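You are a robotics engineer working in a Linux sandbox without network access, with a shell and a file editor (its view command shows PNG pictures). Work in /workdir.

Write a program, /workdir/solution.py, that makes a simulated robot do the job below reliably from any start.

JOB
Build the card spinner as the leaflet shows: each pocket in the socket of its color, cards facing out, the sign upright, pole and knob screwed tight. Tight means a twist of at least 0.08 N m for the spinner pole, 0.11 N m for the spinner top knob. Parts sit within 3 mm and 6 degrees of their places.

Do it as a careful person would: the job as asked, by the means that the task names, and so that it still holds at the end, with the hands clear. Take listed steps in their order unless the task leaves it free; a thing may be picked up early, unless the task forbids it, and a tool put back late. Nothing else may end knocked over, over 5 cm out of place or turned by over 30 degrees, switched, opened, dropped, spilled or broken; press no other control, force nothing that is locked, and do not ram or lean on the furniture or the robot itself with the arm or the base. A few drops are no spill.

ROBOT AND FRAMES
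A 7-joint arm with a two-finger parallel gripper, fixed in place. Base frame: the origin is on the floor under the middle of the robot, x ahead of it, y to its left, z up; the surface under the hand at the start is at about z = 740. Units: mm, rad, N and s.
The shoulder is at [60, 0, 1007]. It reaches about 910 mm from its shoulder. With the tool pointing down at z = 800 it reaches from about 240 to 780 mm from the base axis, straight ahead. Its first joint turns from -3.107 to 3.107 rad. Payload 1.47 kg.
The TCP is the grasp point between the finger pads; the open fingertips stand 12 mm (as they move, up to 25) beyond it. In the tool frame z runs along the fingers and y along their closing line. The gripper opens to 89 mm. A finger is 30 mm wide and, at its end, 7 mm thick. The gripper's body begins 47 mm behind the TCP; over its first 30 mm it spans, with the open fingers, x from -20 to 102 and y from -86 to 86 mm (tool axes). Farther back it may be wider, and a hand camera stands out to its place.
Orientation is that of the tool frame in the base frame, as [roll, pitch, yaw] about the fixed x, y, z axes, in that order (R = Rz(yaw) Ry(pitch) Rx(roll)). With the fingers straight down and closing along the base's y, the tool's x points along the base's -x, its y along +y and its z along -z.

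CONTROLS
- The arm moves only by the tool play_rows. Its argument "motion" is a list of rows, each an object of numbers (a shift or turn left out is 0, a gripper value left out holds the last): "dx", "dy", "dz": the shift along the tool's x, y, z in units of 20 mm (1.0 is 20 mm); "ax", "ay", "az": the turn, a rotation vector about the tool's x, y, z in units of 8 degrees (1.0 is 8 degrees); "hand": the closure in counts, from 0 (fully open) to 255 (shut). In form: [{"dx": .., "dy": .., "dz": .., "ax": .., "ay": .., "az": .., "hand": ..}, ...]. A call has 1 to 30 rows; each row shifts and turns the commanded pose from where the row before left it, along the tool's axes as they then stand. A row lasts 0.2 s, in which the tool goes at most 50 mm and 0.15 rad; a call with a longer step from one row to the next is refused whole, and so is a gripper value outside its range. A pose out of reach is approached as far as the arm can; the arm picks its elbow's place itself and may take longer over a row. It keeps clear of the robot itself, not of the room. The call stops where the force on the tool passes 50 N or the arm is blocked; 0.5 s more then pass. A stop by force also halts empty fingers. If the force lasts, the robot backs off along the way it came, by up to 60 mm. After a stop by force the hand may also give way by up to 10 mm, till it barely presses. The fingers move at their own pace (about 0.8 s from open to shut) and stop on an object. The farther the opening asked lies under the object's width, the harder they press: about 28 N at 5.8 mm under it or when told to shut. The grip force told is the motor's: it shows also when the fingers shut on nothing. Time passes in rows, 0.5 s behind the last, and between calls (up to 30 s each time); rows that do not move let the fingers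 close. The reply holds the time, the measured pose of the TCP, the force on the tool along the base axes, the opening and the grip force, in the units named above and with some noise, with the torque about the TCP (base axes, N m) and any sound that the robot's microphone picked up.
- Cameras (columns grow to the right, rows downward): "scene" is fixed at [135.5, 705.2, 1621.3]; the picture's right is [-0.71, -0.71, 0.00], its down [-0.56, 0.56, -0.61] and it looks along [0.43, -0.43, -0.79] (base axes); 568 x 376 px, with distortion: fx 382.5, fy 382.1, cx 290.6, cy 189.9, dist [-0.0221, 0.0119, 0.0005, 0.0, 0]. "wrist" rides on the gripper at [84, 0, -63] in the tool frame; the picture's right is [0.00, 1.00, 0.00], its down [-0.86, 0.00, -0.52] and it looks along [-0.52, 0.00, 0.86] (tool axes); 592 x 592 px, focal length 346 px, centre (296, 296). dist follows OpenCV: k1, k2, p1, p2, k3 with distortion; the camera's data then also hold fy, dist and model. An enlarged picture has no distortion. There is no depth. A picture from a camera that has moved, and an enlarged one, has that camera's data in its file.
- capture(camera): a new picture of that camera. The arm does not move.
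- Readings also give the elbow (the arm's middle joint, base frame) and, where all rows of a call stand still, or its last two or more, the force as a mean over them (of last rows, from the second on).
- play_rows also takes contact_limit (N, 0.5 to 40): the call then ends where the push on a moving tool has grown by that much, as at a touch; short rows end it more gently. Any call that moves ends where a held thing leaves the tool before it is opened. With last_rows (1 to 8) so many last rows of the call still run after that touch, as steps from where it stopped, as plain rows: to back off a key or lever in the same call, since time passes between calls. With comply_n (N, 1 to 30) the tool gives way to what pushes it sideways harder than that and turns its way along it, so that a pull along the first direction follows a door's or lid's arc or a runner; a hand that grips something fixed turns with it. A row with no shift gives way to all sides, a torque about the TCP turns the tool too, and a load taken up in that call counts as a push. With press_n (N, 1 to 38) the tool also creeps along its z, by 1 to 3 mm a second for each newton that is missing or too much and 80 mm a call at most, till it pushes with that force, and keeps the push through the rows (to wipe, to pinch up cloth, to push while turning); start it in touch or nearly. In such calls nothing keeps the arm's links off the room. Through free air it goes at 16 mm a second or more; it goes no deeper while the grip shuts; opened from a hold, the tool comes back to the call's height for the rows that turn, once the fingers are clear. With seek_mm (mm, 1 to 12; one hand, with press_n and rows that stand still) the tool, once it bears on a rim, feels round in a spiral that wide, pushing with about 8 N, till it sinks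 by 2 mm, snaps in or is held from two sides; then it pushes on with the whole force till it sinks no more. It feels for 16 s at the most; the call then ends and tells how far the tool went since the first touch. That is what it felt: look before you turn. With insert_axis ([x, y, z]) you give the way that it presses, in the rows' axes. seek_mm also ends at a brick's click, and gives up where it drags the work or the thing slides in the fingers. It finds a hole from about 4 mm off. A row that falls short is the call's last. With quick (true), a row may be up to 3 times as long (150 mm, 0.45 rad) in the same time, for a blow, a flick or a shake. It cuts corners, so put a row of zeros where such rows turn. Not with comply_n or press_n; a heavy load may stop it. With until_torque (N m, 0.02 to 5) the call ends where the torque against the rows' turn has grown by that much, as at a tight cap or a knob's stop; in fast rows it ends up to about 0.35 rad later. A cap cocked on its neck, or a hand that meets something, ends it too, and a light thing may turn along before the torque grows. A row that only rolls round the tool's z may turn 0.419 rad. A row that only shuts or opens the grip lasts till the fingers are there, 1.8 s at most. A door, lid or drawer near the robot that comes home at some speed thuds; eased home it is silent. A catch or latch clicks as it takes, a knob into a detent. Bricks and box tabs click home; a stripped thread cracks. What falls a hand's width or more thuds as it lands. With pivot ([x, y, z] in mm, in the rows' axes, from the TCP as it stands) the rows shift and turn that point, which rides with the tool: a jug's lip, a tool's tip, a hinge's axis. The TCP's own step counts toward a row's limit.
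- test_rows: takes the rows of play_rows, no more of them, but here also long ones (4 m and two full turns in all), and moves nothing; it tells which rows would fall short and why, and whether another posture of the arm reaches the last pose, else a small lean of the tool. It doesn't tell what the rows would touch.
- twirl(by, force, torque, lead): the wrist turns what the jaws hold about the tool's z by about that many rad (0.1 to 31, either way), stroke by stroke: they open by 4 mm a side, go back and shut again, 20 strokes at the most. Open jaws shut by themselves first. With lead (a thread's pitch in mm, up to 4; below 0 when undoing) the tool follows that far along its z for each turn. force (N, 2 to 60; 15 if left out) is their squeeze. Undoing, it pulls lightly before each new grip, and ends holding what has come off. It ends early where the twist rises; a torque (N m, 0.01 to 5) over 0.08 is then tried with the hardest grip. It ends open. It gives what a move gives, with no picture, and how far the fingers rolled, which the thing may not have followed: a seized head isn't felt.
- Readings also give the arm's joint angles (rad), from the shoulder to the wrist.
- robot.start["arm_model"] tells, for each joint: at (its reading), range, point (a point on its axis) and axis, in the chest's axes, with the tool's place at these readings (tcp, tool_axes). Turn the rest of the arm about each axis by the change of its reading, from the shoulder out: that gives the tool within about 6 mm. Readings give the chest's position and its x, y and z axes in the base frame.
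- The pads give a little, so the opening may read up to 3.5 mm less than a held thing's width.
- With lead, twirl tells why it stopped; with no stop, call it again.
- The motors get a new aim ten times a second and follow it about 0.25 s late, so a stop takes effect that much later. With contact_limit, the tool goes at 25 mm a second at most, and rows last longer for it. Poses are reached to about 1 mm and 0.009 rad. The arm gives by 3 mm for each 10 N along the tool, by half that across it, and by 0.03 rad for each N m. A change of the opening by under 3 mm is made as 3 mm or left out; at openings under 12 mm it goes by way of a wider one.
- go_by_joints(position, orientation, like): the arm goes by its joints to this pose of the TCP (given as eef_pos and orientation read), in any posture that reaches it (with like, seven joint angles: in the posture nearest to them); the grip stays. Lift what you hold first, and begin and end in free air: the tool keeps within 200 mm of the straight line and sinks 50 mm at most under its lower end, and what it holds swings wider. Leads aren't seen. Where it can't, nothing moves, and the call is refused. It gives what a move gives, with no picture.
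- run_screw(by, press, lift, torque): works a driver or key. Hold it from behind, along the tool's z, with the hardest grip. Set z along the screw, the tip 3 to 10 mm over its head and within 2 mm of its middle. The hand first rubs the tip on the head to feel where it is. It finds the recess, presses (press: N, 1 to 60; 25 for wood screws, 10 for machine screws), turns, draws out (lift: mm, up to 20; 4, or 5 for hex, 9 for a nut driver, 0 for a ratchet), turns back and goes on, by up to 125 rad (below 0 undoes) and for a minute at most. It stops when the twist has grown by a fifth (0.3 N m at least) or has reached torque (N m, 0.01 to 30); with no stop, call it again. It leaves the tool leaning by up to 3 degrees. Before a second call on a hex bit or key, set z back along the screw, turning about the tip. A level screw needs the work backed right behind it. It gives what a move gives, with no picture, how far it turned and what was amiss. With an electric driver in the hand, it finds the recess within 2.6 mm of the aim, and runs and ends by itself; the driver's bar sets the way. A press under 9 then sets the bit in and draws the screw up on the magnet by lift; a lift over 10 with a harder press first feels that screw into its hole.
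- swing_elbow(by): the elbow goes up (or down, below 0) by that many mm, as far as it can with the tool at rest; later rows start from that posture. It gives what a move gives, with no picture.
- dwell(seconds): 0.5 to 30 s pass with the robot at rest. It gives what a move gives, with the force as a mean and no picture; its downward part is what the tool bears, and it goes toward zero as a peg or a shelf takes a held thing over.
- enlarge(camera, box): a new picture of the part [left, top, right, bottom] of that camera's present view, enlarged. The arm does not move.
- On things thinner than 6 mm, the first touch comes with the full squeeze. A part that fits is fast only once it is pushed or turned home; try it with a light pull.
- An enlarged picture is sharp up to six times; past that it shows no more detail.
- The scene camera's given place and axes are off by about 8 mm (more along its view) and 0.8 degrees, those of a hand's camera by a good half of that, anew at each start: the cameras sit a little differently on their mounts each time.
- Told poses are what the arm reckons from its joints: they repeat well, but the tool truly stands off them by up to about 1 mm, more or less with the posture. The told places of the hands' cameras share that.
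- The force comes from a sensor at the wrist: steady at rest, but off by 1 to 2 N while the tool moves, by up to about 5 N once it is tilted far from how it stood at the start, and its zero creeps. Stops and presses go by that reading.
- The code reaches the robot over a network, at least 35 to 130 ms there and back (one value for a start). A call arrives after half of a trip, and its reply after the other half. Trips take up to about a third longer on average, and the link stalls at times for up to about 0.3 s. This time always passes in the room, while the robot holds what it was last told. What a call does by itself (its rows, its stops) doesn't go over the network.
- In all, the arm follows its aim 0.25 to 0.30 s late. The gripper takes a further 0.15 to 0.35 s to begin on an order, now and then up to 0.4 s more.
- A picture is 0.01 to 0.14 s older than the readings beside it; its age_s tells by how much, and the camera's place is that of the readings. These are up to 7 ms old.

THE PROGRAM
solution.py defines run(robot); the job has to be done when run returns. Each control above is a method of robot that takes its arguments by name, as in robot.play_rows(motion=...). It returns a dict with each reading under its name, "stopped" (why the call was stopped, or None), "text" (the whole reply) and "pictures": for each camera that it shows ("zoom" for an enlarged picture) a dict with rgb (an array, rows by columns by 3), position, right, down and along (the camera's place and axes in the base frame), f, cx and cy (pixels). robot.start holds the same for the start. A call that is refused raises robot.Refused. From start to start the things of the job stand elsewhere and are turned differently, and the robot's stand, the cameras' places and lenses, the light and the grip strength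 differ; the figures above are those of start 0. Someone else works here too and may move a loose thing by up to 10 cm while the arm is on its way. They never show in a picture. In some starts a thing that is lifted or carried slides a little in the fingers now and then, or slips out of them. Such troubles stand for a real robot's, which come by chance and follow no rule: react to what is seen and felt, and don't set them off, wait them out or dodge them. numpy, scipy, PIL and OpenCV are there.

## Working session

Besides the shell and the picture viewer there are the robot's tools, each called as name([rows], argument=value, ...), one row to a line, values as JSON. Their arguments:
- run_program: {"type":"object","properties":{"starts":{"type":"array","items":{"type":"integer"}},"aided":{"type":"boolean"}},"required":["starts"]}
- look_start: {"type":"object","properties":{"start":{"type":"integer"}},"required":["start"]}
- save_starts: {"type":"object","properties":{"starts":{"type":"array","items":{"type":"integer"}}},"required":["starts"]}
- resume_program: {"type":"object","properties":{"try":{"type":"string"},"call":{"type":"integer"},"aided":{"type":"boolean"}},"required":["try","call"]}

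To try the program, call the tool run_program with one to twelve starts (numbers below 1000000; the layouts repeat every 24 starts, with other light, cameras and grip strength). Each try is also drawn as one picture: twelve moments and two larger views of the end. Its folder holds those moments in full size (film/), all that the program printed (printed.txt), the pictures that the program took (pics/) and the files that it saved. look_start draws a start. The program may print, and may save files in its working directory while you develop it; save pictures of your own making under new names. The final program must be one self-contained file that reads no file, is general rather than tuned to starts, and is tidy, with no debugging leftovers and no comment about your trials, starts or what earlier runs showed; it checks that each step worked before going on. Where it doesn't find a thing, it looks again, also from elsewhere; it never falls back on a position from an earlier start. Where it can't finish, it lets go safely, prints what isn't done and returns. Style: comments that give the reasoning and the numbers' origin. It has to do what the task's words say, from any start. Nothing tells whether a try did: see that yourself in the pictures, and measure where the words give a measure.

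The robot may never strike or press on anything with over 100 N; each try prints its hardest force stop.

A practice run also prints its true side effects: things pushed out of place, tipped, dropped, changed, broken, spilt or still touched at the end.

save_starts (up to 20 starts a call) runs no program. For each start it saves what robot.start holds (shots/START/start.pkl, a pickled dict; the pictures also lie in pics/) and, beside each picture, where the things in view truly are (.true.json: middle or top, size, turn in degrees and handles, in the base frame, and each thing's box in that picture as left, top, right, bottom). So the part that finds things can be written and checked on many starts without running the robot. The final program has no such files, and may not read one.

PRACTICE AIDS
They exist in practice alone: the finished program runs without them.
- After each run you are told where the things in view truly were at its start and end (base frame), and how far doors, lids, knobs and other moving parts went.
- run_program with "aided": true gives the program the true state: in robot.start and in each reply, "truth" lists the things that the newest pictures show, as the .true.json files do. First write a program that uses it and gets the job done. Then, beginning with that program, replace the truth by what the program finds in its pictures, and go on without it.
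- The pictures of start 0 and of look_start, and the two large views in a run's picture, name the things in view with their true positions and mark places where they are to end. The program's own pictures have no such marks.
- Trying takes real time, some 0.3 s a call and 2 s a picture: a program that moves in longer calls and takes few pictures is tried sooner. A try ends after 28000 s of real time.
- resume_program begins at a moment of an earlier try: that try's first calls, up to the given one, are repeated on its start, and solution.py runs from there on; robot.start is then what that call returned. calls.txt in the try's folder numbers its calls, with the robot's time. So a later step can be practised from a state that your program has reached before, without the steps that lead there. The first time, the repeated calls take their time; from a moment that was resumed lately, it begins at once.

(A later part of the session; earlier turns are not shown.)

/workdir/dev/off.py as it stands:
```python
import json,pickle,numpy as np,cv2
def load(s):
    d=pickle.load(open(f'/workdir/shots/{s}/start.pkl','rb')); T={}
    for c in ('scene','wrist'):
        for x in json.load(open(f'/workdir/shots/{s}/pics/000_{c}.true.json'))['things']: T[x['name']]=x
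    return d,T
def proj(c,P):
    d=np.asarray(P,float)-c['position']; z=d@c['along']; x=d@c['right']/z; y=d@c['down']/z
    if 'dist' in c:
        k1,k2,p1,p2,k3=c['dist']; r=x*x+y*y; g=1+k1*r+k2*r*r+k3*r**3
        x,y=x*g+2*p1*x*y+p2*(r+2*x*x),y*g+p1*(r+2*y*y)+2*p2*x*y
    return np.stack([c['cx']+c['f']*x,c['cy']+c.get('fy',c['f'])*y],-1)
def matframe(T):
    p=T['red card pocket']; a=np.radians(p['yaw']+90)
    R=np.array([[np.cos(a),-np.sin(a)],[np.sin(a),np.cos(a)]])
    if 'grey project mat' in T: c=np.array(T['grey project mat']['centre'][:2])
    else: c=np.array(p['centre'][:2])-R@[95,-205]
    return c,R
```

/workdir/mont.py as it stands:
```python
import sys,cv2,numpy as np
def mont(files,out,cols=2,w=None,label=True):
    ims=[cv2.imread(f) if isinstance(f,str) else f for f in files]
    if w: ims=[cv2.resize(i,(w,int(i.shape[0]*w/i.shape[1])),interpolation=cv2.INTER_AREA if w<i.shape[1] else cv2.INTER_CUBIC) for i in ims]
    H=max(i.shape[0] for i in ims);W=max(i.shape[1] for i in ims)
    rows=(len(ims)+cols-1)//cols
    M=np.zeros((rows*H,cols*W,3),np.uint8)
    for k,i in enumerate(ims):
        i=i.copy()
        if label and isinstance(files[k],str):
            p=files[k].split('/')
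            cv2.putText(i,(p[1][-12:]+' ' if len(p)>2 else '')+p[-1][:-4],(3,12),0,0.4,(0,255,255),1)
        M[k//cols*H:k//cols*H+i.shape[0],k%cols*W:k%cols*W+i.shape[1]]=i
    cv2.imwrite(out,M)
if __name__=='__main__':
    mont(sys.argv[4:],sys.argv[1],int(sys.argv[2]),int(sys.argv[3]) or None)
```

View /workdir/tmp/a.png

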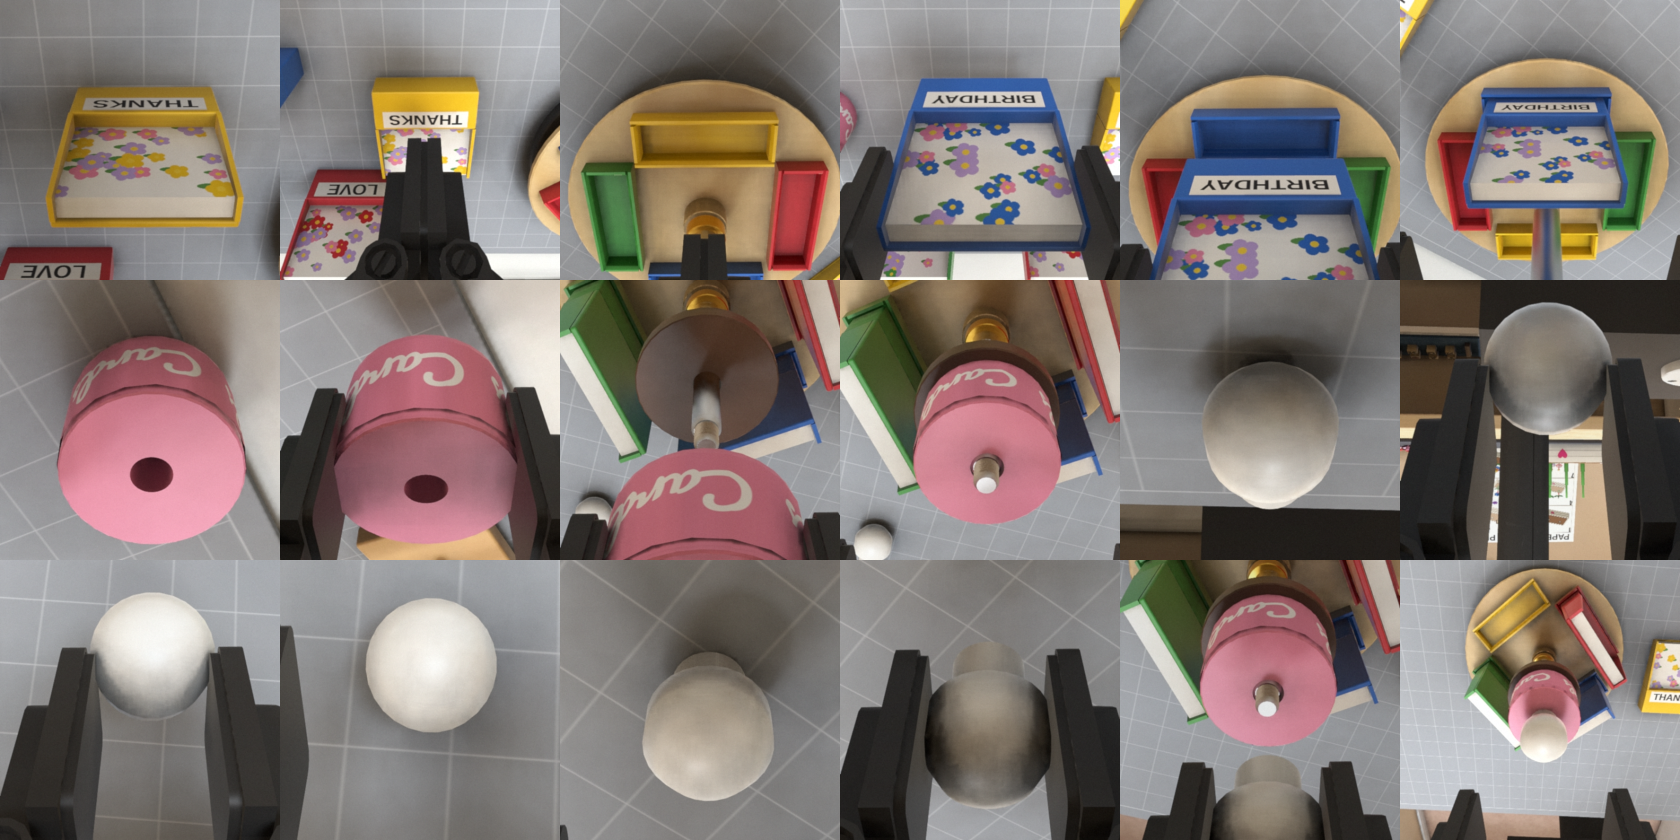

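```bash
cd /workdir && ls -la . src dev runs && cat src/a_head.py src/b_arm.py
```

```text
.:
total 64
drwxr-xr-x  9 agent agent  4096 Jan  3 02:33 .
drwxr-xr-x 22 root  root   4096 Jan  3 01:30 ..
drwxr-xr-x  2 agent agent  4096 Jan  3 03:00 dev
-rw-r--r--  1 agent agent   855 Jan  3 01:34 mont.py
drwxr-xr-x  2 agent agent  4096 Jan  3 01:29 pics
-rwxr-xr-x  1 agent agent   172 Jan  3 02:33 pp.sh
drwxr-xr-x  8 agent agent  4096 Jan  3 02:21 runs
drwxr-xr-x 26 agent agent  4096 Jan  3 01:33 shots
-rw-r--r--  1 agent agent 19770 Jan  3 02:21 solution.py
drwxr-xr-x  2 agent agent  4096 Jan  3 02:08 src
drwxr-xr-x  3 agent agent  4096 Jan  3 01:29 start0
drwxr-xr-x  2 agent agent  4096 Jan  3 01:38 tmp

dev:
total 68
drwxr-xr-x 2 agent agent 4096 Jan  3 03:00 .
drwxr-xr-x 9 agent agent 4096 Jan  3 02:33 ..
-rw-r--r-- 1 agent agent 2225 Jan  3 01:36 base0.py
-rw-r--r-- 1 agent agent 4187 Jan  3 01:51 exp1.py
-rw-r--r-- 1 agent agent 1522 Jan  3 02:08 exp2.py
-rw-r--r-- 1 agent agent 3557 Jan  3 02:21 exp3.py
-rw-r--r-- 1 agent agent 2806 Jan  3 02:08 exphead.py
-rw-r--r-- 1 agent agent 1379 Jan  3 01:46 g1.py
-rw-r--r-- 1 agent agent 3690 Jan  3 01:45 grid0.py
-rw-r--r-- 1 agent agent  717 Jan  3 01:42 kin0.py
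-rw-r--r-- 1 agent agent 1023 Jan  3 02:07 lib.py
-rw-r--r-- 1 agent agent  282 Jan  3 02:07 mounts.pkl
-rw-r--r-- 1 agent agent  878 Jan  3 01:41 off.py
-rw-r--r-- 1 agent agent 1087 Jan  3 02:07 t1.py
-rw-r--r-- 1 agent agent  523 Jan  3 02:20 t2.py
-rw-r--r-- 1 agent agent  356 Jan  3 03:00 t3.py

runs:
total 32
drwxr-xr-x 8 agent agent 4096 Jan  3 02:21 .
drwxr-xr-x 9 agent agent 4096 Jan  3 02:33 ..
drwxr-xr-x 4 agent agent 4096 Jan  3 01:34 003_start0
drwxr-xr-x 4 agent agent 4096 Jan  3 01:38 004_start0
drwxr-xr-x 4 agent agent 4096 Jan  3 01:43 005_start0
drwxr-xr-x 4 agent agent 4096 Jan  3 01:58 006_start15
drwxr-xr-x 4 agent agent 4096 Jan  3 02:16 007_start15
drwxr-xr-x 4 agent agent 4096 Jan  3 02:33 008_start15

src:
total 28
drwxr-xr-x 2 agent agent 4096 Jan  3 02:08 .
drwxr-xr-x 9 agent agent 4096 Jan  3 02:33 ..
-rw-r--r-- 1 agent agent 1719 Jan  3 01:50 a_head.py
-rw-r--r-- 1 agent agent 5915 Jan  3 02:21 b_arm.py
-rw-r--r-- 1 agent agent 5773 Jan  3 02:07 c_view.py
"""Builds the card spinner in the leaflet's order: foot, bearing ring, turntable, brass collar,
pole (screwed), four card pockets, sign plate, sign drum, top knob (screwed).

Units are mm, rad and N. A pose is a pair (position, rotation matrix) in the base frame.
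"""
import itertools

import cv2
import numpy as np
from scipy import ndimage
from scipy.optimize import least_squares
from scipy.spatial.transform import Rotation

UP = np.array([0.0, 0.0, 1.0])


class Setback(Exception):
    """A step went wrong in a way that a new look and a new attempt may mend."""


# ---------------------------------------------------------------- geometry

def unit(v):
    return v / (np.linalg.norm(v, axis=-1, keepdims=True) + 1e-12)


def wrap(angle):
    return (angle + np.pi) % (2 * np.pi) - np.pi


def turn(vector):
    """The rotation matrix of a rotation vector."""
    return cv2.Rodrigues(np.asarray(vector, float))[0]


def turn_of(matrix):
    return Rotation.from_matrix(matrix).as_rotvec()


def about_z(angle):
    return turn([0, 0, angle])


def heading(v):
    return np.arctan2(v[1], v[0])


def angle_between(a, b):
    return np.arccos(np.clip(unit(a) @ unit(b), -1, 1))


def swing(a, b):
    """The least rotation that takes direction a to direction b."""
    axis = np.cross(a, b)
    if np.linalg.norm(axis) < 1e-9:
        axis = np.cross(a, [0.6, 0.8, 0.0])
    return turn(unit(axis) * angle_between(a, b))


def hand_axes(yaw, lean=0.0):
    """Tool axes with a level closing line and the camera on the side of heading yaw.

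    With lean 0 the fingers point straight down; a lean above 0 swings them toward yaw.
    """
    return about_z(yaw) @ np.diag([1.0, -1.0, -1.0]) @ turn([0, lean, 0])


# ---------------------------------------------------------------- the arm

# Link sizes, from robot.start["arm_model"]. The forearm's roll axis runs 0.2225 rad off the line
# from the elbow to the wrist's centre; the TCP is 247 along and 76 across the tool from that centre.
SHOULDER_AHEAD, UPPER_ARM, FOREARM, FOREARM_KINK = 60.0, 297.7, 351.2, 0.2225
TOOL_ALONG, TOOL_ACROSS = 247.0, 76.0
FULL_OPENING = 89.0


def finger_reach(opening):
    """How far the fingertips stand beyond the TCP: they swing on 55 mm links (felt on the mat)."""
    return 25.3 - 55 + np.sqrt(55 ** 2 - ((opening - 19) / 2) ** 2)


def counts(opening):
    return float(np.clip(255 * (1 - opening / FULL_OPENING), 0, 255))


class Arm:
    """Absolute moves on top of play_rows, with the elbow kept up and away from the side walls."""

    def __init__(self, robot):
        self.robot = robot
        self.shoulder = np.array(robot.start["chest position"]) + [SHOULDER_AHEAD, 0, 0]
        self.read(robot.start)
        self.forget_aim()

    def read(self, reply):
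        self.reply = reply
        self.p = np.array(reply["eef_pos"], float)
        self.R = Rotation.from_euler("xyz", reply["orientation"]).as_matrix()
        self.joints = np.array(reply["joint angles"])
        self.force = np.array(reply["contact_force"], float)
        self.opening = reply["opening"]
        return reply

    def forget_aim(self):
        """Rows add to the robot's commanded pose, which a stop sets to about the measured one."""
        self.aim_p, self.aim_R = self.p.copy(), self.R.copy()

    def posture(self, p, R):
        """(stretch from shoulder to wrist, the seven joint angles) with the elbow straight up."""
        z = R[:, 2]
        base = p - TOOL_ALONG * z - self.shoulder
        across = unit(base * [1, 1, 0] - z * (base[:2] @ z[:2]))
        for _ in range(10):
            wrist = base - TOOL_ACROSS * across
            stretch = np.linalg.norm(wrist)
            span = np.clip(stretch, 100, UPPER_ARM + FOREARM - 0.01)
            out, rise = unit(wrist * [1, 1, 0]), np.arcsin(wrist[2] / stretch)
            at_wrist = np.arccos((span ** 2 + FOREARM ** 2 - UPPER_ARM ** 2) / (2 * span * FOREARM))
            slope = rise - at_wrist - FOREARM_KINK
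            forearm = out * np.cos(slope) + UP * np.sin(slope)
            across = unit(forearm - z * (forearm @ z))
        at_shoulder = np.arcsin(np.clip(np.sin(at_wrist) * FOREARM / UPPER_ARM, -1, 1))
        side, bend = np.cross(UP, out), unit(np.cross(forearm, z))
        lift = np.pi / 2 - rise - at_shoulder - 0.177  # the upper arm is kinked by 0.177 rad, too
        return stretch, np.array([
            heading(out), lift, 0.0, np.pi / 2 - slope - lift,
            np.arctan2(np.cross(side, bend) @ forearm, side @ bend), angle_between(forearm, z),
            np.arctan2(np.cross(across, R[:, 0]) @ z, across @ R[:, 0])])

    def reaches(self, p, R, roll=2.85):
        """Whether the pose keeps off full stretch, a straight wrist and the last joint's stops."""
        stretch, q = self.posture(p, R)
        return 250 < stretch < 645 and 0.3 < q[5] < 2.6 and abs(q[4]) < 1.7 and abs(q[6]) < roll

    def line(self, p0, R0, p1, R1, step=40.0):
        """Poses from one to another, turning the way round that the last joint allows."""
        q0, q1 = self.posture(p0, R0)[1], self.posture(p1, R1)[1]
        q0[6] = self.joints[6] + wrap(q0[6] - self.joints[6])
        spin = 0.0
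        if np.linalg.norm(turn_of(R1 @ R0.T)) > 0.5:
            rough = (q1[0] - q0[0]) - (q1[6] - q0[6]) - (q1[4] - q0[4]) * 0.5
            spin = rough + wrap(heading(R1[:, 1]) - heading(R0[:, 1]) - rough)
        rest = turn_of(about_z(-spin) @ R1 @ R0.T)
        # A row may go 50 mm and 0.15 rad; the eased steps are at most 1.3 times their mean.
        steps = max(np.linalg.norm(p1 - p0) / step, np.hypot(spin, np.linalg.norm(rest)) / 0.11)
        t = np.linspace(0, 1, int(np.ceil(1.2 * steps + 1e-6)) + 1)[1:]
        t = t - 0.2 * np.sin(2 * np.pi * t) / (2 * np.pi)
        return [(p0 + k * (p1 - p0), about_z(k * spin) @ turn(k * rest) @ R0) for k in t]

    def play(self, poses, opening=None, **options):
        """Runs through the poses, one row each. Returns why it stopped, or None."""
        for first in range(0, len(poses), 30):
            rows = []
            for p, R in poses[first:first + 30]:
                shift = self.aim_R.T @ (p - self.aim_p) / 20
                twist = turn_of(self.aim_R.T @ R) / np.radians(8)
                rows.append(dict(zip(("dx", "dy", "dz", "ax", "ay", "az"), map(float, (*shift, *twist)))))
                if opening is not None:
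                    rows[-1]["hand"] = counts(opening)
                self.aim_p, self.aim_R = p, R
            reply = self.read(self.robot.play_rows(motion=rows, **options))
            if reply["stopped"] or "press_n" in options or "out of reach" in reply["text"]:
                self.forget_aim()
                return reply["stopped"] or ("out of reach" if "out of reach" in reply["text"] else None)
        return None

    def move(self, p, R=None, step=40.0, **options):
        R = self.aim_R if R is None else R
        return self.play(self.line(self.aim_p, self.aim_R, np.array(p, float), R, step), **options)

    def rest(self, rows=1, **options):
        return self.play([(self.aim_p, self.aim_R)] * rows, **options)

    def set_fingers(self, opening):
        self.rest(opening=opening)

    def settle(self, p, R, within=0.25, tries=8):
        """Nudges the aim till the measured pose is on the spot: the joints have some 0.7 mm of play."""
        for _ in range(tries):
            miss, twist = p - self.p, turn_of(R @ self.R.T)
            if np.linalg.norm(miss[:2]) < within and abs(miss[2]) < 0.8 and np.linalg.norm(twist) < 0.006:
                break
            self.move(self.aim_p + miss, turn(0.7 * twist) @ self.aim_R)
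```

```bash
cd /workdir && cat src/c_view.py dev/lib.py dev/exphead.py
```

```text
# ---------------------------------------------------------------- pictures and the camera's mount

MAT_TOP = 749.0   # the table is at 740 and the mat is 9 thick; the calibration refines it
GRID = 25.0       # pitch of the lines printed on the mat


class View:
    """One picture with its camera; the columns of axes are right, down and along."""

    def __init__(self, picture, mount=np.zeros(6)):
        u, _, vt = np.linalg.svd(np.array([picture[k] for k in ("right", "down", "along")]).T)
        self.told = np.array(picture["position"], float), u @ vt
        self.rgb = np.ascontiguousarray(picture["rgb"])
        self.f, self.middle = picture["f"], np.array([picture["cx"], picture["cy"]])
        self.size = np.array(self.rgb.shape[1::-1])
        # Logarithms make an edge's contrast the same in light and in shade.
        self.log = np.log(self.rgb.astype(np.float32) + 14)
        self.fingers = []
        self.remount(mount)

    def remount(self, mount):
        """mount: the camera's true offset (3) and turn (3) from its told place, in its own axes."""
        self.eye = self.told[0] + self.told[1] @ mount[:3]
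        self.axes = self.told[1] @ turn(mount[3:6])

    def depth(self, points):
        return (points - self.eye) @ self.axes[:, 2]

    def project(self, points):
        local = (points - self.eye) @ self.axes
        return self.middle + self.f * local[..., :2] / np.maximum(local[..., 2:], 1.0)

    def shows(self, points, border=3):
        uv = self.project(points)
        return ((uv > border) & (uv < self.size - border)).all(-1) & (self.depth(points) > 20)

    def on_plane(self, uv, z):
        """Where the rays of pixels meet the level z."""
        flat = (np.asarray(uv, float) - self.middle) / self.f
        rays = flat @ self.axes[:, :2].T + self.axes[:, 2]
        return self.eye + rays * ((z - self.eye[2]) / np.minimum(rays[..., 2:], -0.05))


def sample(image, uv):
    """Bilinear values at pixel coordinates, in which the first pixel's middle is (0.5, 0.5)."""
    grid = (uv.reshape(-1, uv.shape[-2], 2) - 0.5).astype(np.float32)
    values = cv2.remap(image, grid, None, cv2.INTER_LINEAR, borderMode=cv2.BORDER_REPLICATE)
    return values.reshape(uv.shape[:-1] + image.shape[2:])


def grid_lines(view, farthest):
    """Sub-pixel points on thin, faint, bright lines, with each line's heading on the mat."""
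    grey = view.log.mean(2)
    x, y, xx, xy, yy = (ndimage.gaussian_filter(grey, 1.2, order=o)
                        for o in ((0, 1), (1, 0), (0, 2), (1, 1), (2, 0)))
    across = 0.5 * np.arctan2(-2 * xy, yy - xx)
    nx, ny = np.cos(across), np.sin(across)
    crest = xx * nx * nx + 2 * xy * nx * ny + yy * ny * ny
    shift = -(x * nx + y * ny) / np.minimum(crest, -1e-6)
    contrast = ndimage.maximum_filter(grey, 9) - ndimage.minimum_filter(grey, 9)
    good = ((crest < -0.0035) & (abs(xx + yy - crest) < -0.3 * crest) & (contrast < 0.33)
            & (abs(shift * nx) <= 0.5) & (abs(shift * ny) <= 0.5))
    # Grain makes short crests only; a line's crest goes on for many pixels.
    labels, _ = ndimage.label(good, np.ones((3, 3)))
    good &= np.bincount(labels.ravel())[labels] >= 7
    normal = np.stack([nx[good], ny[good]], 1)
    uv = np.argwhere(good)[:, ::-1] + 0.5 + normal * shift[good][:, None]
    at = view.on_plane(uv, MAT_TOP)
    along = view.on_plane(uv + normal[:, ::-1] * [1, -1], MAT_TOP) - at
    near = np.linalg.norm(at - view.eye, axis=1) < farthest
    return uv[near], heading(along[near].T)


def grid_heading(headings):
    """The grid's heading, up to quarter turns."""
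    angle = np.angle(np.exp(4j * headings).sum()) / 4
    for _ in range(3):
        off = wrap(4 * (headings - angle)) / 4
        angle += np.median(off[abs(off) < 0.15])
    return angle


def calibrate(views):
    """Finds the mount for which the mat's grid falls on itself in views of different yaw and lean.

    Returns the mount, the mat's height, the grid's heading and the share of line points that agree.
    """
    lines = [grid_lines(view, 420) for view in views]
    angle = grid_heading(np.concatenate([headings for _, headings in lines]))
    points, families = [], []
    for uv, headings in lines:
        keep = np.flatnonzero(abs(wrap(4 * (headings - angle))) < 0.5)
        keep = keep[::max(1, len(keep) // 600)]
        points.append(uv[keep])
        families.append((abs(np.cos(headings[keep] - angle)) > 0.7).astype(int))
    family = np.concatenate(families)

    def crosswise(mount, z, grid_angle):
        """Each point's coordinate across its line."""
        for view in views:
            view.remount(mount)
        at = np.concatenate([view.on_plane(uv, z) for view, uv in zip(views, points)]) - views[0].told[0]
        return (at * about_z(grid_angle).T[family]).sum(1)

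    def phases(c):
        wave = np.exp(2j * np.pi * c / GRID)
        return np.array([wave[family == k].sum() for k in (0, 1)])

    def misfit(x):
        return (crosswise(x[:6], x[6], x[7]) - x[8:][family] + GRID / 2) % GRID - GRID / 2

    # The grid repeats, so the offset is first searched over all that a mount may be off by.
    zero = crosswise(np.zeros(6), MAT_TOP, angle)
    slopes = np.array([crosswise(step, MAT_TOP, angle) - zero for step in np.eye(6)[:3]])
    offsets = np.array(list(itertools.product(range(-15, 16, 3), range(-15, 16, 3), range(-33, 34, 3))))
    best = max(offsets, key=lambda offset: abs(phases(zero + offset @ slopes)).sum())
    x = np.r_[best, 0, 0, 0, MAT_TOP, angle, np.angle(phases(zero + best @ slopes)) * GRID / (2 * np.pi)]
    for scale in (3.0, 1.0, 0.4):
        x = least_squares(misfit, x, loss="cauchy", f_scale=scale, x_scale="jac").x
    share = np.mean(abs(misfit(x)) < 0.8)
    return x[:6], x[6], x[7], share

import sys,glob,pickle,json
sys.path.insert(0,'/workdir'); sys.path.insert(0,'/workdir/dev')
from mont import mont
from off import load,matframe
for _f in sorted(glob.glob('/workdir/src/*.py')): exec(compile(open(_f).read(),_f,'exec'))
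np.set_printoptions(precision=2,suppress=True,linewidth=170)
def rlog(r): return pickle.load(open(glob.glob(f'/workdir/runs/{r:03d}_*/log.pkl')[0],'rb'))
def rect(view,o,ex,ey,hx,hy,s=6,step=5):
    X,Y=np.meshgrid(np.arange(-hx,hx,1/s)+.5/s,np.arange(hy,-hy,-1/s)-.5/s)
    im=sample(view.rgb,view.project(np.array(o)+X[...,None]*ex+Y[...,None]*ey))[...,::-1].copy()
    for x in range(-hx//step*step,hx,step):
        u=int((x+hx)*s); cv2.line(im,(u,0),(u,8),(0,0,255)); 
        if x%(2*step)==0: cv2.putText(im,str(x),(u-8,20),0,.4,(0,0,255))
        for y in range(-hy//step*step,hy,step): cv2.circle(im,(u,int((hy-y)*s)),1,(255,0,255),-1)
    for y in range(-hy//step*step,hy,step):
        if y%(2*step)==0: cv2.putText(im,str(y),(2,int((hy-y)*s)+4),0,.4,(0,0,255))
    return im
import pickle
np.set_printoptions(precision=2,suppress=True,linewidth=160)
LOG=[]
def run(robot):
    try: run2(robot)
    finally: pickle.dump(LOG,open('log.pkl','wb'))
def run2(robot):
    a=Arm(robot); T={}
    def upd(r):
        t=r.get('truth',[]); t=t['things'] if isinstance(t,dict) else t
        for x in t: T[x['name']]=x
    upd(robot.start)
    def say(tag):
        r=a.reply; extra=[l for l in r['text'].split('\n') if l.split(':')[0] not in ('time','eef_pos','orientation','contact_force','wrist_torque','opening','finger_force','joint angles','elbow','chest position','chest axes',"joints allow a turn about the tool's z of")]
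        print(tag,a.p,'F',a.force,'Tq',r['wrist_torque'],'o',a.opening,r['finger_force'],'t',r['time'],extra if extra else '')
    def pic(tag,c=None,half=40):
        r=robot.capture(camera='wrist'); upd(r); w=r['pictures']['wrist']; e=dict(tag=tag,p=a.p,R=a.R,o=a.opening,w=w,T=dict(T))
        if c is not None:
            d=np.array(c)-w['position']; z=d@w['along']
            u=w['cx']+w['f']*(d@w['right'])/z; v=w['cy']+w['f']*(d@w['down'])/z; h=min(295,max(50,w['f']*half/z))
            u=np.clip(u,h,592-h);v=np.clip(v,h,592-h)
            e['z']=robot.enlarge(camera='wrist',box=[int(u-h),int(v-h),int(u+h),int(v+h)])['pictures']['zoom']
        LOG.append(e)
    def C(n): return np.array(T[n]['centre'])
    def out(p): return heading(p-a.shoulder)
    def travel(p,R,z=980):
        a.move([*a.aim_p[:2],max(z,a.aim_p[2])]); a.move([*p[:2],max(z,p[2])],R); a.move(p,R)
        print('   q',a.joints,'want',a.posture(p,R)[1],'elbow',a.reply['elbow'])
    def pick(n,width,tipz,R=None,xy=None,z=980):
        c=C(n) if xy is None else xy; R=hand_axes(out(c)) if R is None else R
        g=np.array([*c[:2],tipz])-R[:,2]*finger_reach(width)
        a.set_fingers(min(89,width+16)); travel(g+[0,0,55],R,z); pic('hover '+n,C(n),max(T[n]['size'])*.6+10)
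        a.move(g+[0,0,14],R); a.settle(g+[0,0,14],R); a.move(a.aim_p-[0,0,14],step=4,contact_limit=5); say('down')
        a.set_fingers(0); a.rest(2); say('shut '+n); gp=a.p.copy()
        a.move(a.aim_p+[0,0,40],step=15); a.rest(3); say('lift'); pic('held '+n,C(n)+[0,0,40],max(T[n]['size'])*.6+10)
        return gp
    def insert(n,xy,R,z0,z1,width,z=980,let=True):
        p=np.array([*xy[:2],z0]); travel(p+[0,0,30],R,z); pic('above '+n,p-[0,0,20],45); a.move(p,R); a.settle(p,R); say('settled')
        a.move([*a.aim_p[:2],z1-3],step=4,contact_limit=4); say('touch (want %.1f)'%z1)
        if a.p[2]>z1+2.5:
            a.rest(3,press_n=8,seek_mm=3); say('seek')
            a.move([*a.aim_p[:2],z1-3],step=4,contact_limit=4); say('touch')
        if let:
            a.set_fingers(width+10); say('open'); a.move(a.aim_p+[0,0,60]); pic('placed '+n,[*xy[:2],z1-20],60); print('   true',T[n])
```

```bash
cd /workdir && cat dev/exp1.py dev/exp2.py dev/exp3.py dev/off.py mont.py pp.sh; ls shots/0 shots/0/pics; python3 -c "
import json
t=json.load(open('shots/0/pics/'+[f for f in __import__('os').listdir('shots/0/pics') if 'scene' in f and 'true' in f][0]))
print(json.dumps(t)[:4000])"
```

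```text
import pickle
np.set_printoptions(precision=2,suppress=True,linewidth=160)
LOG=[]
def run(robot):
    try: run2(robot)
    finally: pickle.dump(LOG,open('log.pkl','wb'))
def run2(robot):
    a=Arm(robot); T={}
    def upd(r):
        t=r.get('truth',[]); t=t['things'] if isinstance(t,dict) else t
        for x in t: T[x['name']]=x
    upd(robot.start)
    def say(tag):
        r=a.reply; extra=[l for l in r['text'].split('\n') if l.split(':')[0] not in ('time','eef_pos','orientation','contact_force','wrist_torque','opening','finger_force','joint angles','elbow','chest position','chest axes',"joints allow a turn about the tool's z of")]
        print(tag,a.p,'F',a.force,'Tq',r['wrist_torque'],'o',a.opening,r['finger_force'],'t',r['time'],extra if extra else '')
    def pic(tag,c=None,half=40):
        r=robot.capture(camera='wrist'); upd(r); w=r['pictures']['wrist']; e=dict(tag=tag,p=a.p,R=a.R,o=a.opening,w=w,T=dict(T))
        if c is not None:
            d=np.array(c)-w['position']; z=d@w['along']
            u=w['cx']+w['f']*(d@w['right'])/z; v=w['cy']+w['f']*(d@w['down'])/z; h=min(295,max(50,w['f']*half/z))
            u=np.clip(u,h,592-h);v=np.clip(v,h,592-h)
            e['z']=robot.enlarge(camera='wrist',box=[int(u-h),int(v-h),int(u+h),int(v+h)])['pictures']['zoom']
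        LOG.append(e)
    def C(n): return np.array(T[n]['centre'])
    def out(p): return heading(p-a.shoulder)
    def travel(p,R,z=980):
        a.move([*a.aim_p[:2],max(z,a.aim_p[2])]); a.move([*p[:2],max(z,p[2])],R); a.move(p,R)
        print('   q',a.joints,'want',a.posture(p,R)[1],'elbow',a.reply['elbow'])
    def pick(n,width,tipz,R=None,xy=None,z=980):
        c=C(n) if xy is None else xy; R=hand_axes(out(c)) if R is None else R
        g=np.array([*c[:2],tipz])-R[:,2]*finger_reach(width)
        a.set_fingers(min(89,width+16)); travel(g+[0,0,55],R,z); pic('hover '+n,C(n),max(T[n]['size'])*.6+10)
        a.move(g+[0,0,14],R); a.settle(g+[0,0,14],R); a.move(a.aim_p-[0,0,14],step=4,contact_limit=5); say('down')
        a.set_fingers(0); a.rest(2); say('shut '+n); gp=a.p.copy()
        a.move(a.aim_p+[0,0,40],step=15); a.rest(3); say('lift'); pic('held '+n,C(n)+[0,0,40],max(T[n]['size'])*.6+10)
        return gp
    def insert(n,xy,R,z0,z1,width,z=980,let=True):
        p=np.array([*xy[:2],z0]); travel(p+[0,0,30],R,z); pic('above '+n,p-[0,0,20],45); a.move(p,R); a.settle(p,R); say('settled')
        a.move([*a.aim_p[:2],z1-3],step=4,contact_limit=4); say('touch (want %.1f)'%z1)
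        if a.p[2]>z1+2.5:
            a.rest(3,press_n=8,seek_mm=3); say('seek')
            a.move([*a.aim_p[:2],z1-3],step=4,contact_limit=4); say('touch')
        if let:
            a.set_fingers(width+10); say('open'); a.move(a.aim_p+[0,0,60]); pic('placed '+n,[*xy[:2],z1-20],60); print('   true',T[n])
    home=np.array([420,200,1000.]); R=hand_axes(out(home))
    a.move([420,200,1030]); 
    a.read(robot.go_by_joints(position=home.tolist(),orientation=Rotation.from_matrix(R).as_euler('xyz').tolist(),like=a.posture(home,R)[1].tolist())); a.forget_aim(); say('home'); print(a.joints,a.posture(home,R)[1])
    for p,y,l in (([420,200,900],0,0),([420,200,900],2,0),([420,200,900],-2,0),([470,250,900],0,.4),([470,250,900],0,-.4)):
        a.move(p,hand_axes(out(home)+y,l)); pic('cal')
    F=C('spinner foot'); RF=hand_axes(out(F))
    travel(F+[0,0,110],RF,900); pic('foot',F,90); pic('foot',F+[0,0,25],25)
    g=pick('bearing ring',40,750.5,z=900); insert('bearing ring',F,RF,g[2]+74,g[2]+12,40,900)
    g=pick('spinner turntable',26,755.5,z=900); insert('spinner turntable',F,RF,g[2]+74,g[2]+22,26,900)
    g=pick('brass collar',23,750.5,z=900); insert('brass collar',F,RF,g[2]+74,g[2]+41,23,900)
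    g=pick('spinner pole',16,820,z=980); insert('spinner pole',F,RF,g[2]+62,g[2]+46,16,let=False)
    for i in range(4):
        a.read(robot.twirl(by=12,force=15,torque=0.1,lead=1.25)); a.forget_aim(); say('twirl'); print(a.joints)
        pic('twirl',F,90); print(T['spinner pole'],T['spinner foot']['yaw'],T['spinner turntable']['yaw'])
        if 'twist' in a.reply['text'] and 'tight' in a.reply['text']: break
    a.set_fingers(40); a.move(a.aim_p+[0,0,90]); pic('end',F,100)
    def jq(tag): print(tag,a.p,'q',a.joints,'canon',a.posture(a.p,a.R)[1],'elbow',a.reply['elbow'],'t',a.reply['time'],a.reply['stopped'])
    def spin_to(p,y0,y1):
        n=int(abs(y1-y0)/.1)+1; p0=a.aim_p
        a.play([(p0+(np.array(p)-p0)*k/n,hand_axes(y0+(y1-y0)*k/n)) for k in range(1,n+1)])
    a.move([480,150,1020]); a.move([480,150,1020],hand_axes(0)); jq('start')
    a.move([560,-110,1000],hand_axes(0)); a.move([560,-110,930]); jq('a')
    spin_to([560,-110,930],0,-np.pi); jq('az-.22')
    for y in (-70,-40,0,40,80):
        a.move([560,y,930]); jq('y%d'%y)
    a.move([560,80,860+60]); jq('low')
    a.move([560,80,1000]); spin_to([480,150,1020],-np.pi,0); jq('back')
    a.read(robot.swing_elbow(by=200)); a.forget_aim(); say('swing'); jq('swung')
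    a.move([480,150,1020],hand_axes(0)); jq('after')
    sc=View(robot.capture(camera='scene')['pictures']['scene'])
    for y,o in ((0.3+np.pi/2,89),(0.3+np.pi/2,30),(0.3,30),(0.3,89)):
        a.move([420,0,1020],hand_axes(y-0.3+0.9-np.pi/2*(y>1)*2,-0.0)); a.set_fingers(o)
        uv=sc.project(a.p+[0,0,70]); r=robot.enlarge(camera='scene',box=[int(uv[0]-95),int(max(0,uv[1]-63)),int(uv[0]+95),int(max(0,uv[1]-63)+126)])
        LOG.append(dict(tag='grip',p=a.p,R=a.R,o=a.opening,z=r['pictures']['zoom']))
    a.move([480,150,1020],hand_axes(0)); pic('x')
    K=C('spinner top knob')
    for y,l in ((0.5,0.5),(1.6,0),(-1.6,0),(0.2,-.3)):
        R=hand_axes(y,l); travel(K-R@[0,0,85],R,1000); pic('knob',K,28)
    a.move([400,190,1020],hand_axes(0))
    def reset():
        q=a.posture(a.p,a.R)[1]; q0=a.joints
        a.read(robot.go_by_joints(position=a.p.tolist(),orientation=Rotation.from_matrix(a.R).as_euler('xyz').tolist(),like=q.tolist())); a.forget_aim(); print('reset',q0,'->',a.joints,a.reply['time'])
    reset()
    F=np.array([571,159,783.]); ty=np.radians(39)
    T.setdefault('green card pocket',dict(centre=[604,-170,791],size=[68,20,84])); T.setdefault('blue card pocket',dict(centre=[495,-114,791],size=[68,20,84])); T.setdefault('red card pocket',dict(centre=[605,-55,791],size=[68,20,84])); T.setdefault('sign drum',dict(centre=[535,-232,766],size=[48,48,34])); T.setdefault('sign plate',dict(centre=[362,332,753],size=[56,56,9])); T.setdefault('yellow card pocket',dict(centre=[496,1,791],size=[68,20,84]))
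    for n,k in (('yellow',0),('blue',2),('red',3),('green',1)):
        n+=' card pocket'; c=C(n); R=hand_axes(np.pi)
        g=pick(n,68,808,R,c+[-2,0,0],z=1000); ang=ty+k*np.pi/2; e=np.array([np.cos(ang),np.sin(ang),0]); R=hand_axes(ang)
        p=F+e*54.5; p[2]=g[2]+33
        a.move([*a.aim_p[:2],1020]); a.move([*p[:2],1020],R); a.move(p+[0,0,45]); print(a.joints); pic('above '+n,p-[0,0,60],70)
        a.move(p+[0,0,20]); a.settle(p+[0,0,20],R); a.move(a.aim_p-[0,0,26],step=4,contact_limit=5); say('pocket down, want %.1f'%p[2])
        a.set_fingers(80); a.move(a.aim_p+[0,0,60]); pic('placed '+n,[*p[:2],830],70); print(T[n],T['spinner turntable']['yaw'])
        a.move([*a.aim_p[:2],1020])
    RF=hand_axes(out(F))
    def ins(n,g,dz,width):
        p=np.array([*F[:2],g[2]+187]); travel(p+[0,0,30],RF,1000); pic('above '+n,[*F[:2],925],45); a.move(p); a.settle(p,RF)
        a.move([*a.aim_p[:2],g[2]+dz],step=4,contact_limit=4); say('touch, rise %.1f'%(a.p[2]-g[2]))
        a.set_fingers(width+10); a.move(a.aim_p+[0,0,70]); pic('placed '+n,[*F[:2],900],50); print(T[n])
    g=pick('sign plate',56,750.5,z=1000); ins('sign plate',g,120,56)
    g=pick('sign drum',48,762,z=1000); ins('sign drum',g,120,48)
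    K=C('spinner top knob'); ky=np.radians(T['spinner top knob']['yaw']); neck=np.array([np.cos(ky),np.sin(ky),0]); head=K-neck*3.3
    R=hand_axes(ky+np.pi,-0.7); print('reach',a.posture(head-R[:,2]*16,R)); p=head-R[:,2]*18
    a.set_fingers(44); travel(p+[0,0,60],R,1020); pic('hover knob',K,30); a.move(p+[0,0,10]); a.move(p,step=4,contact_limit=4); say('down'); a.set_fingers(0); a.rest(2); say('shut'); g=a.p
    a.move(p+[0,0,60]); pic('held knob',head+[0,0,60],30)
    R2=hand_axes(ky+np.pi,-0.7+np.pi/2); h2=np.array([470,330,749+21.]); p2=h2-R2[:,2]*18; print(a.posture(p2,R2))
    a.move([400,330,880]); a.move(p2+[0,0,60],R2); print(a.joints); pic('held knob',h2+[0,0,60],30); a.move(p2+[0,0,8]); a.move(p2-[0,0,4],step=3,contact_limit=2); say('stand %.1f'%p2[2])
    a.set_fingers(40); a.move(a.aim_p+[0,0,60]); pic('stood',h2,30); print(T['spinner top knob'])
    g=pick('spinner top knob',28,758,z=900)
    p=np.array([*F[:2],g[2]+187]); travel(p+[0,0,30],RF,1000); pic('above knob',[*F[:2],935],45); a.move(p); a.settle(p,RF)
    a.move([*a.aim_p[:2],g[2]+160],step=4,contact_limit=4); say('touch, rise %.1f'%(a.p[2]-g[2]))
    for tq in (.15,.15,.15,.2,.3,.45,.7):
        a.read(robot.twirl(by=20,force=15,torque=tq,lead=1.25)); a.forget_aim(); say('twirl %.2f'%tq)
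        upd(robot.capture(camera='wrist')); upd(robot.capture(camera='scene')); print([(n,T[n]['yaw'],T[n]['foot_top_z']) for n in ('spinner top knob','spinner pole','spinner foot','sign drum')])
    a.set_fingers(50); a.move(a.aim_p+[0,0,70]); pic('end',[*F[:2],900],100)
import json,pickle,numpy as np,cv2
def load(s):
    d=pickle.load(open(f'/workdir/shots/{s}/start.pkl','rb')); T={}
    for c in ('scene','wrist'):
        for x in json.load(open(f'/workdir/shots/{s}/pics/000_{c}.true.json'))['things']: T[x['name']]=x
    return d,T
def proj(c,P):
    d=np.asarray(P,float)-c['position']; z=d@c['along']; x=d@c['right']/z; y=d@c['down']/z
    if 'dist' in c:
        k1,k2,p1,p2,k3=c['dist']; r=x*x+y*y; g=1+k1*r+k2*r*r+k3*r**3
        x,y=x*g+2*p1*x*y+p2*(r+2*x*x),y*g+p1*(r+2*y*y)+2*p2*x*y
    return np.stack([c['cx']+c['f']*x,c['cy']+c.get('fy',c['f'])*y],-1)
def matframe(T):
    p=T['red card pocket']; a=np.radians(p['yaw']+90)
    R=np.array([[np.cos(a),-np.sin(a)],[np.sin(a),np.cos(a)]])
    if 'grey project mat' in T: c=np.array(T['grey project mat']['centre'][:2])
    else: c=np.array(p['centre'][:2])-R@[95,-205]
    return c,R
import sys,cv2,numpy as np
def mont(files,out,cols=2,w=None,label=True):
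    ims=[cv2.imread(f) if isinstance(f,str) else f for f in files]
    if w: ims=[cv2.resize(i,(w,int(i.shape[0]*w/i.shape[1])),interpolation=cv2.INTER_AREA if w<i.shape[1] else cv2.INTER_CUBIC) for i in ims]
    H=max(i.shape[0] for i in ims);W=max(i.shape[1] for i in ims)
    rows=(len(ims)+cols-1)//cols
    M=np.zeros((rows*H,cols*W,3),np.uint8)
    for k,i in enumerate(ims):
        i=i.copy()
        if label and isinstance(files[k],str):
            p=files[k].split('/')
            cv2.putText(i,(p[1][-12:]+' ' if len(p)>2 else '')+p[-1][:-4],(3,12),0,0.4,(0,255,255),1)
        M[k//cols*H:k//cols*H+i.shape[0],k%cols*W:k%cols*W+i.shape[1]]=i
    cv2.imwrite(out,M)
if __name__=='__main__':
    mont(sys.argv[4:],sys.argv[1],int(sys.argv[2]),int(sys.argv[3]) or None)
#!/bin/bash
sed 's/stopped in row [0-9]*: the force on the tool changed.*got/CONTACT/; s/; the commanded pose is now the measured one//' $1/printed.txt | cut -c1-${2:-250}
shots/0:
pics
start.pkl

shots/0/pics:
000_scene.json
000_scene.png
000_scene.true.json
000_wrist.json
000_wrist.png
000_wrist.true.json
{"time_s": 0.0, "things": [{"name": "spinner foot", "centre": [612.0, 297.0, 783.0], "size": [150.0, 150.0, 68.0], "yaw": -16.0, "tilt": 0, "foot_top_z": [749.0, 817.0], "box": [245, 177, 298, 222]}, {"name": "bearing ring", "centre": [467.0, 129.0, 754.0], "size": [40.0, 40.0, 10.0], "yaw": 180.0, "tilt": 0, "foot_top_z": [749.0, 759.0], "box": [342, 188, 356, 201]}, {"name": "spinner turntable", "centre": [644.0, 594.0, 758.0], "size": [168.0, 168.0, 19.0], "yaw": 9.0, "tilt": 0, "foot_top_z": [749.0, 768.0], "box": [144, 231, 211, 291]}, {"name": "brass collar", "centre": [572.0, 421.0, 754.0], "size": [23.0, 23.0, 10.0], "yaw": -29.0, "tilt": 0, "foot_top_z": [749.0, 758.0], "box": [243, 231, 252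, 240]}, {"name": "red card pocket", "centre": [672.0, 84.0, 791.0], "size": [68.0, 20.0, 84.0], "yaw": -89.0, "tilt": 0, "foot_top_z": [749.0, 833.0], "box": [298, 124, 318, 158]}, {"name": "yellow card pocket", "centre": [561.0, 137.0, 791.0], "size": [68.0, 20.0, 84.0], "yaw": -89.0, "tilt": 0, "foot_top_z": [749.0, 833.0], "box": [313, 152, 334, 187]}, {"name": "green card pocket", "centre": [675.0, -31.0, 791.0], "size": [68.0, 20.0, 84.0], "yaw": -89.0, "tilt": 0, "foot_top_z": [749.0, 833.0], "box": [322, 106, 341, 138]}, {"name": "blue card pocket", "centre": [563.0, 22.0, 791.0], "size": [68.0, 20.0, 84.0], "yaw": -89.0, "tilt": 0, "foot_top_z": [749.0, 833.0], "box": [338, 132, 359, 166]}, {"name": "sign plate", "centre": [422.0, 561.0, 753.0], "size": [56.0, 56.0, 9.0], "yaw": -75.0, "tilt": 0, "foot_top_z": [749.0, 758.0], "box": [233, 299, 257, 324]}, {"name": "sign drum", "centre": [448.0, 319.0, 766.0], "size": [48.0, 48.0, 34.0], "yaw": 66.0, "tilt": 0, "foot_top_z": [749.0, 783.0], "box": [299, 226, 318, 249]}, {"name": "spinner pole", "centre": [470.0, -40.0, 824.0], "size": [16.0, 16.0, 125.0], "yaw": -89.0, "tilt": 0, "foot_top_z": [761.0, 886.0], "box": [382, 136, 393, 163]}, {"name": "spinner top knob", "centre": [596.0, -105.0, 763.0], "size": [28.0, 28.0, 35.0], "yaw": -18.0, "tilt": 90, "foot_top_z": [749.0, 777.0], "box": [360, 124, 370, 134]}, {"name": "pole peg holder", "centre": [470.0, -40.0, 760.0], "size": [70.0, 70.0, 22.0], "yaw": -89.0, "tilt": 0, "foot_top_z": [749.0, 770.0], "box": [368, 149, 400, 176]}, {"name": "grey project mat", "centre": [573.0, 287.0, 744.0], "size": [800.0, 420.0, 9.0], "yaw": -89.0, "tilt": 0, "foot_top_z": [740.0, 749.0], "box": [118, 105, 425, 374]}]}
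```

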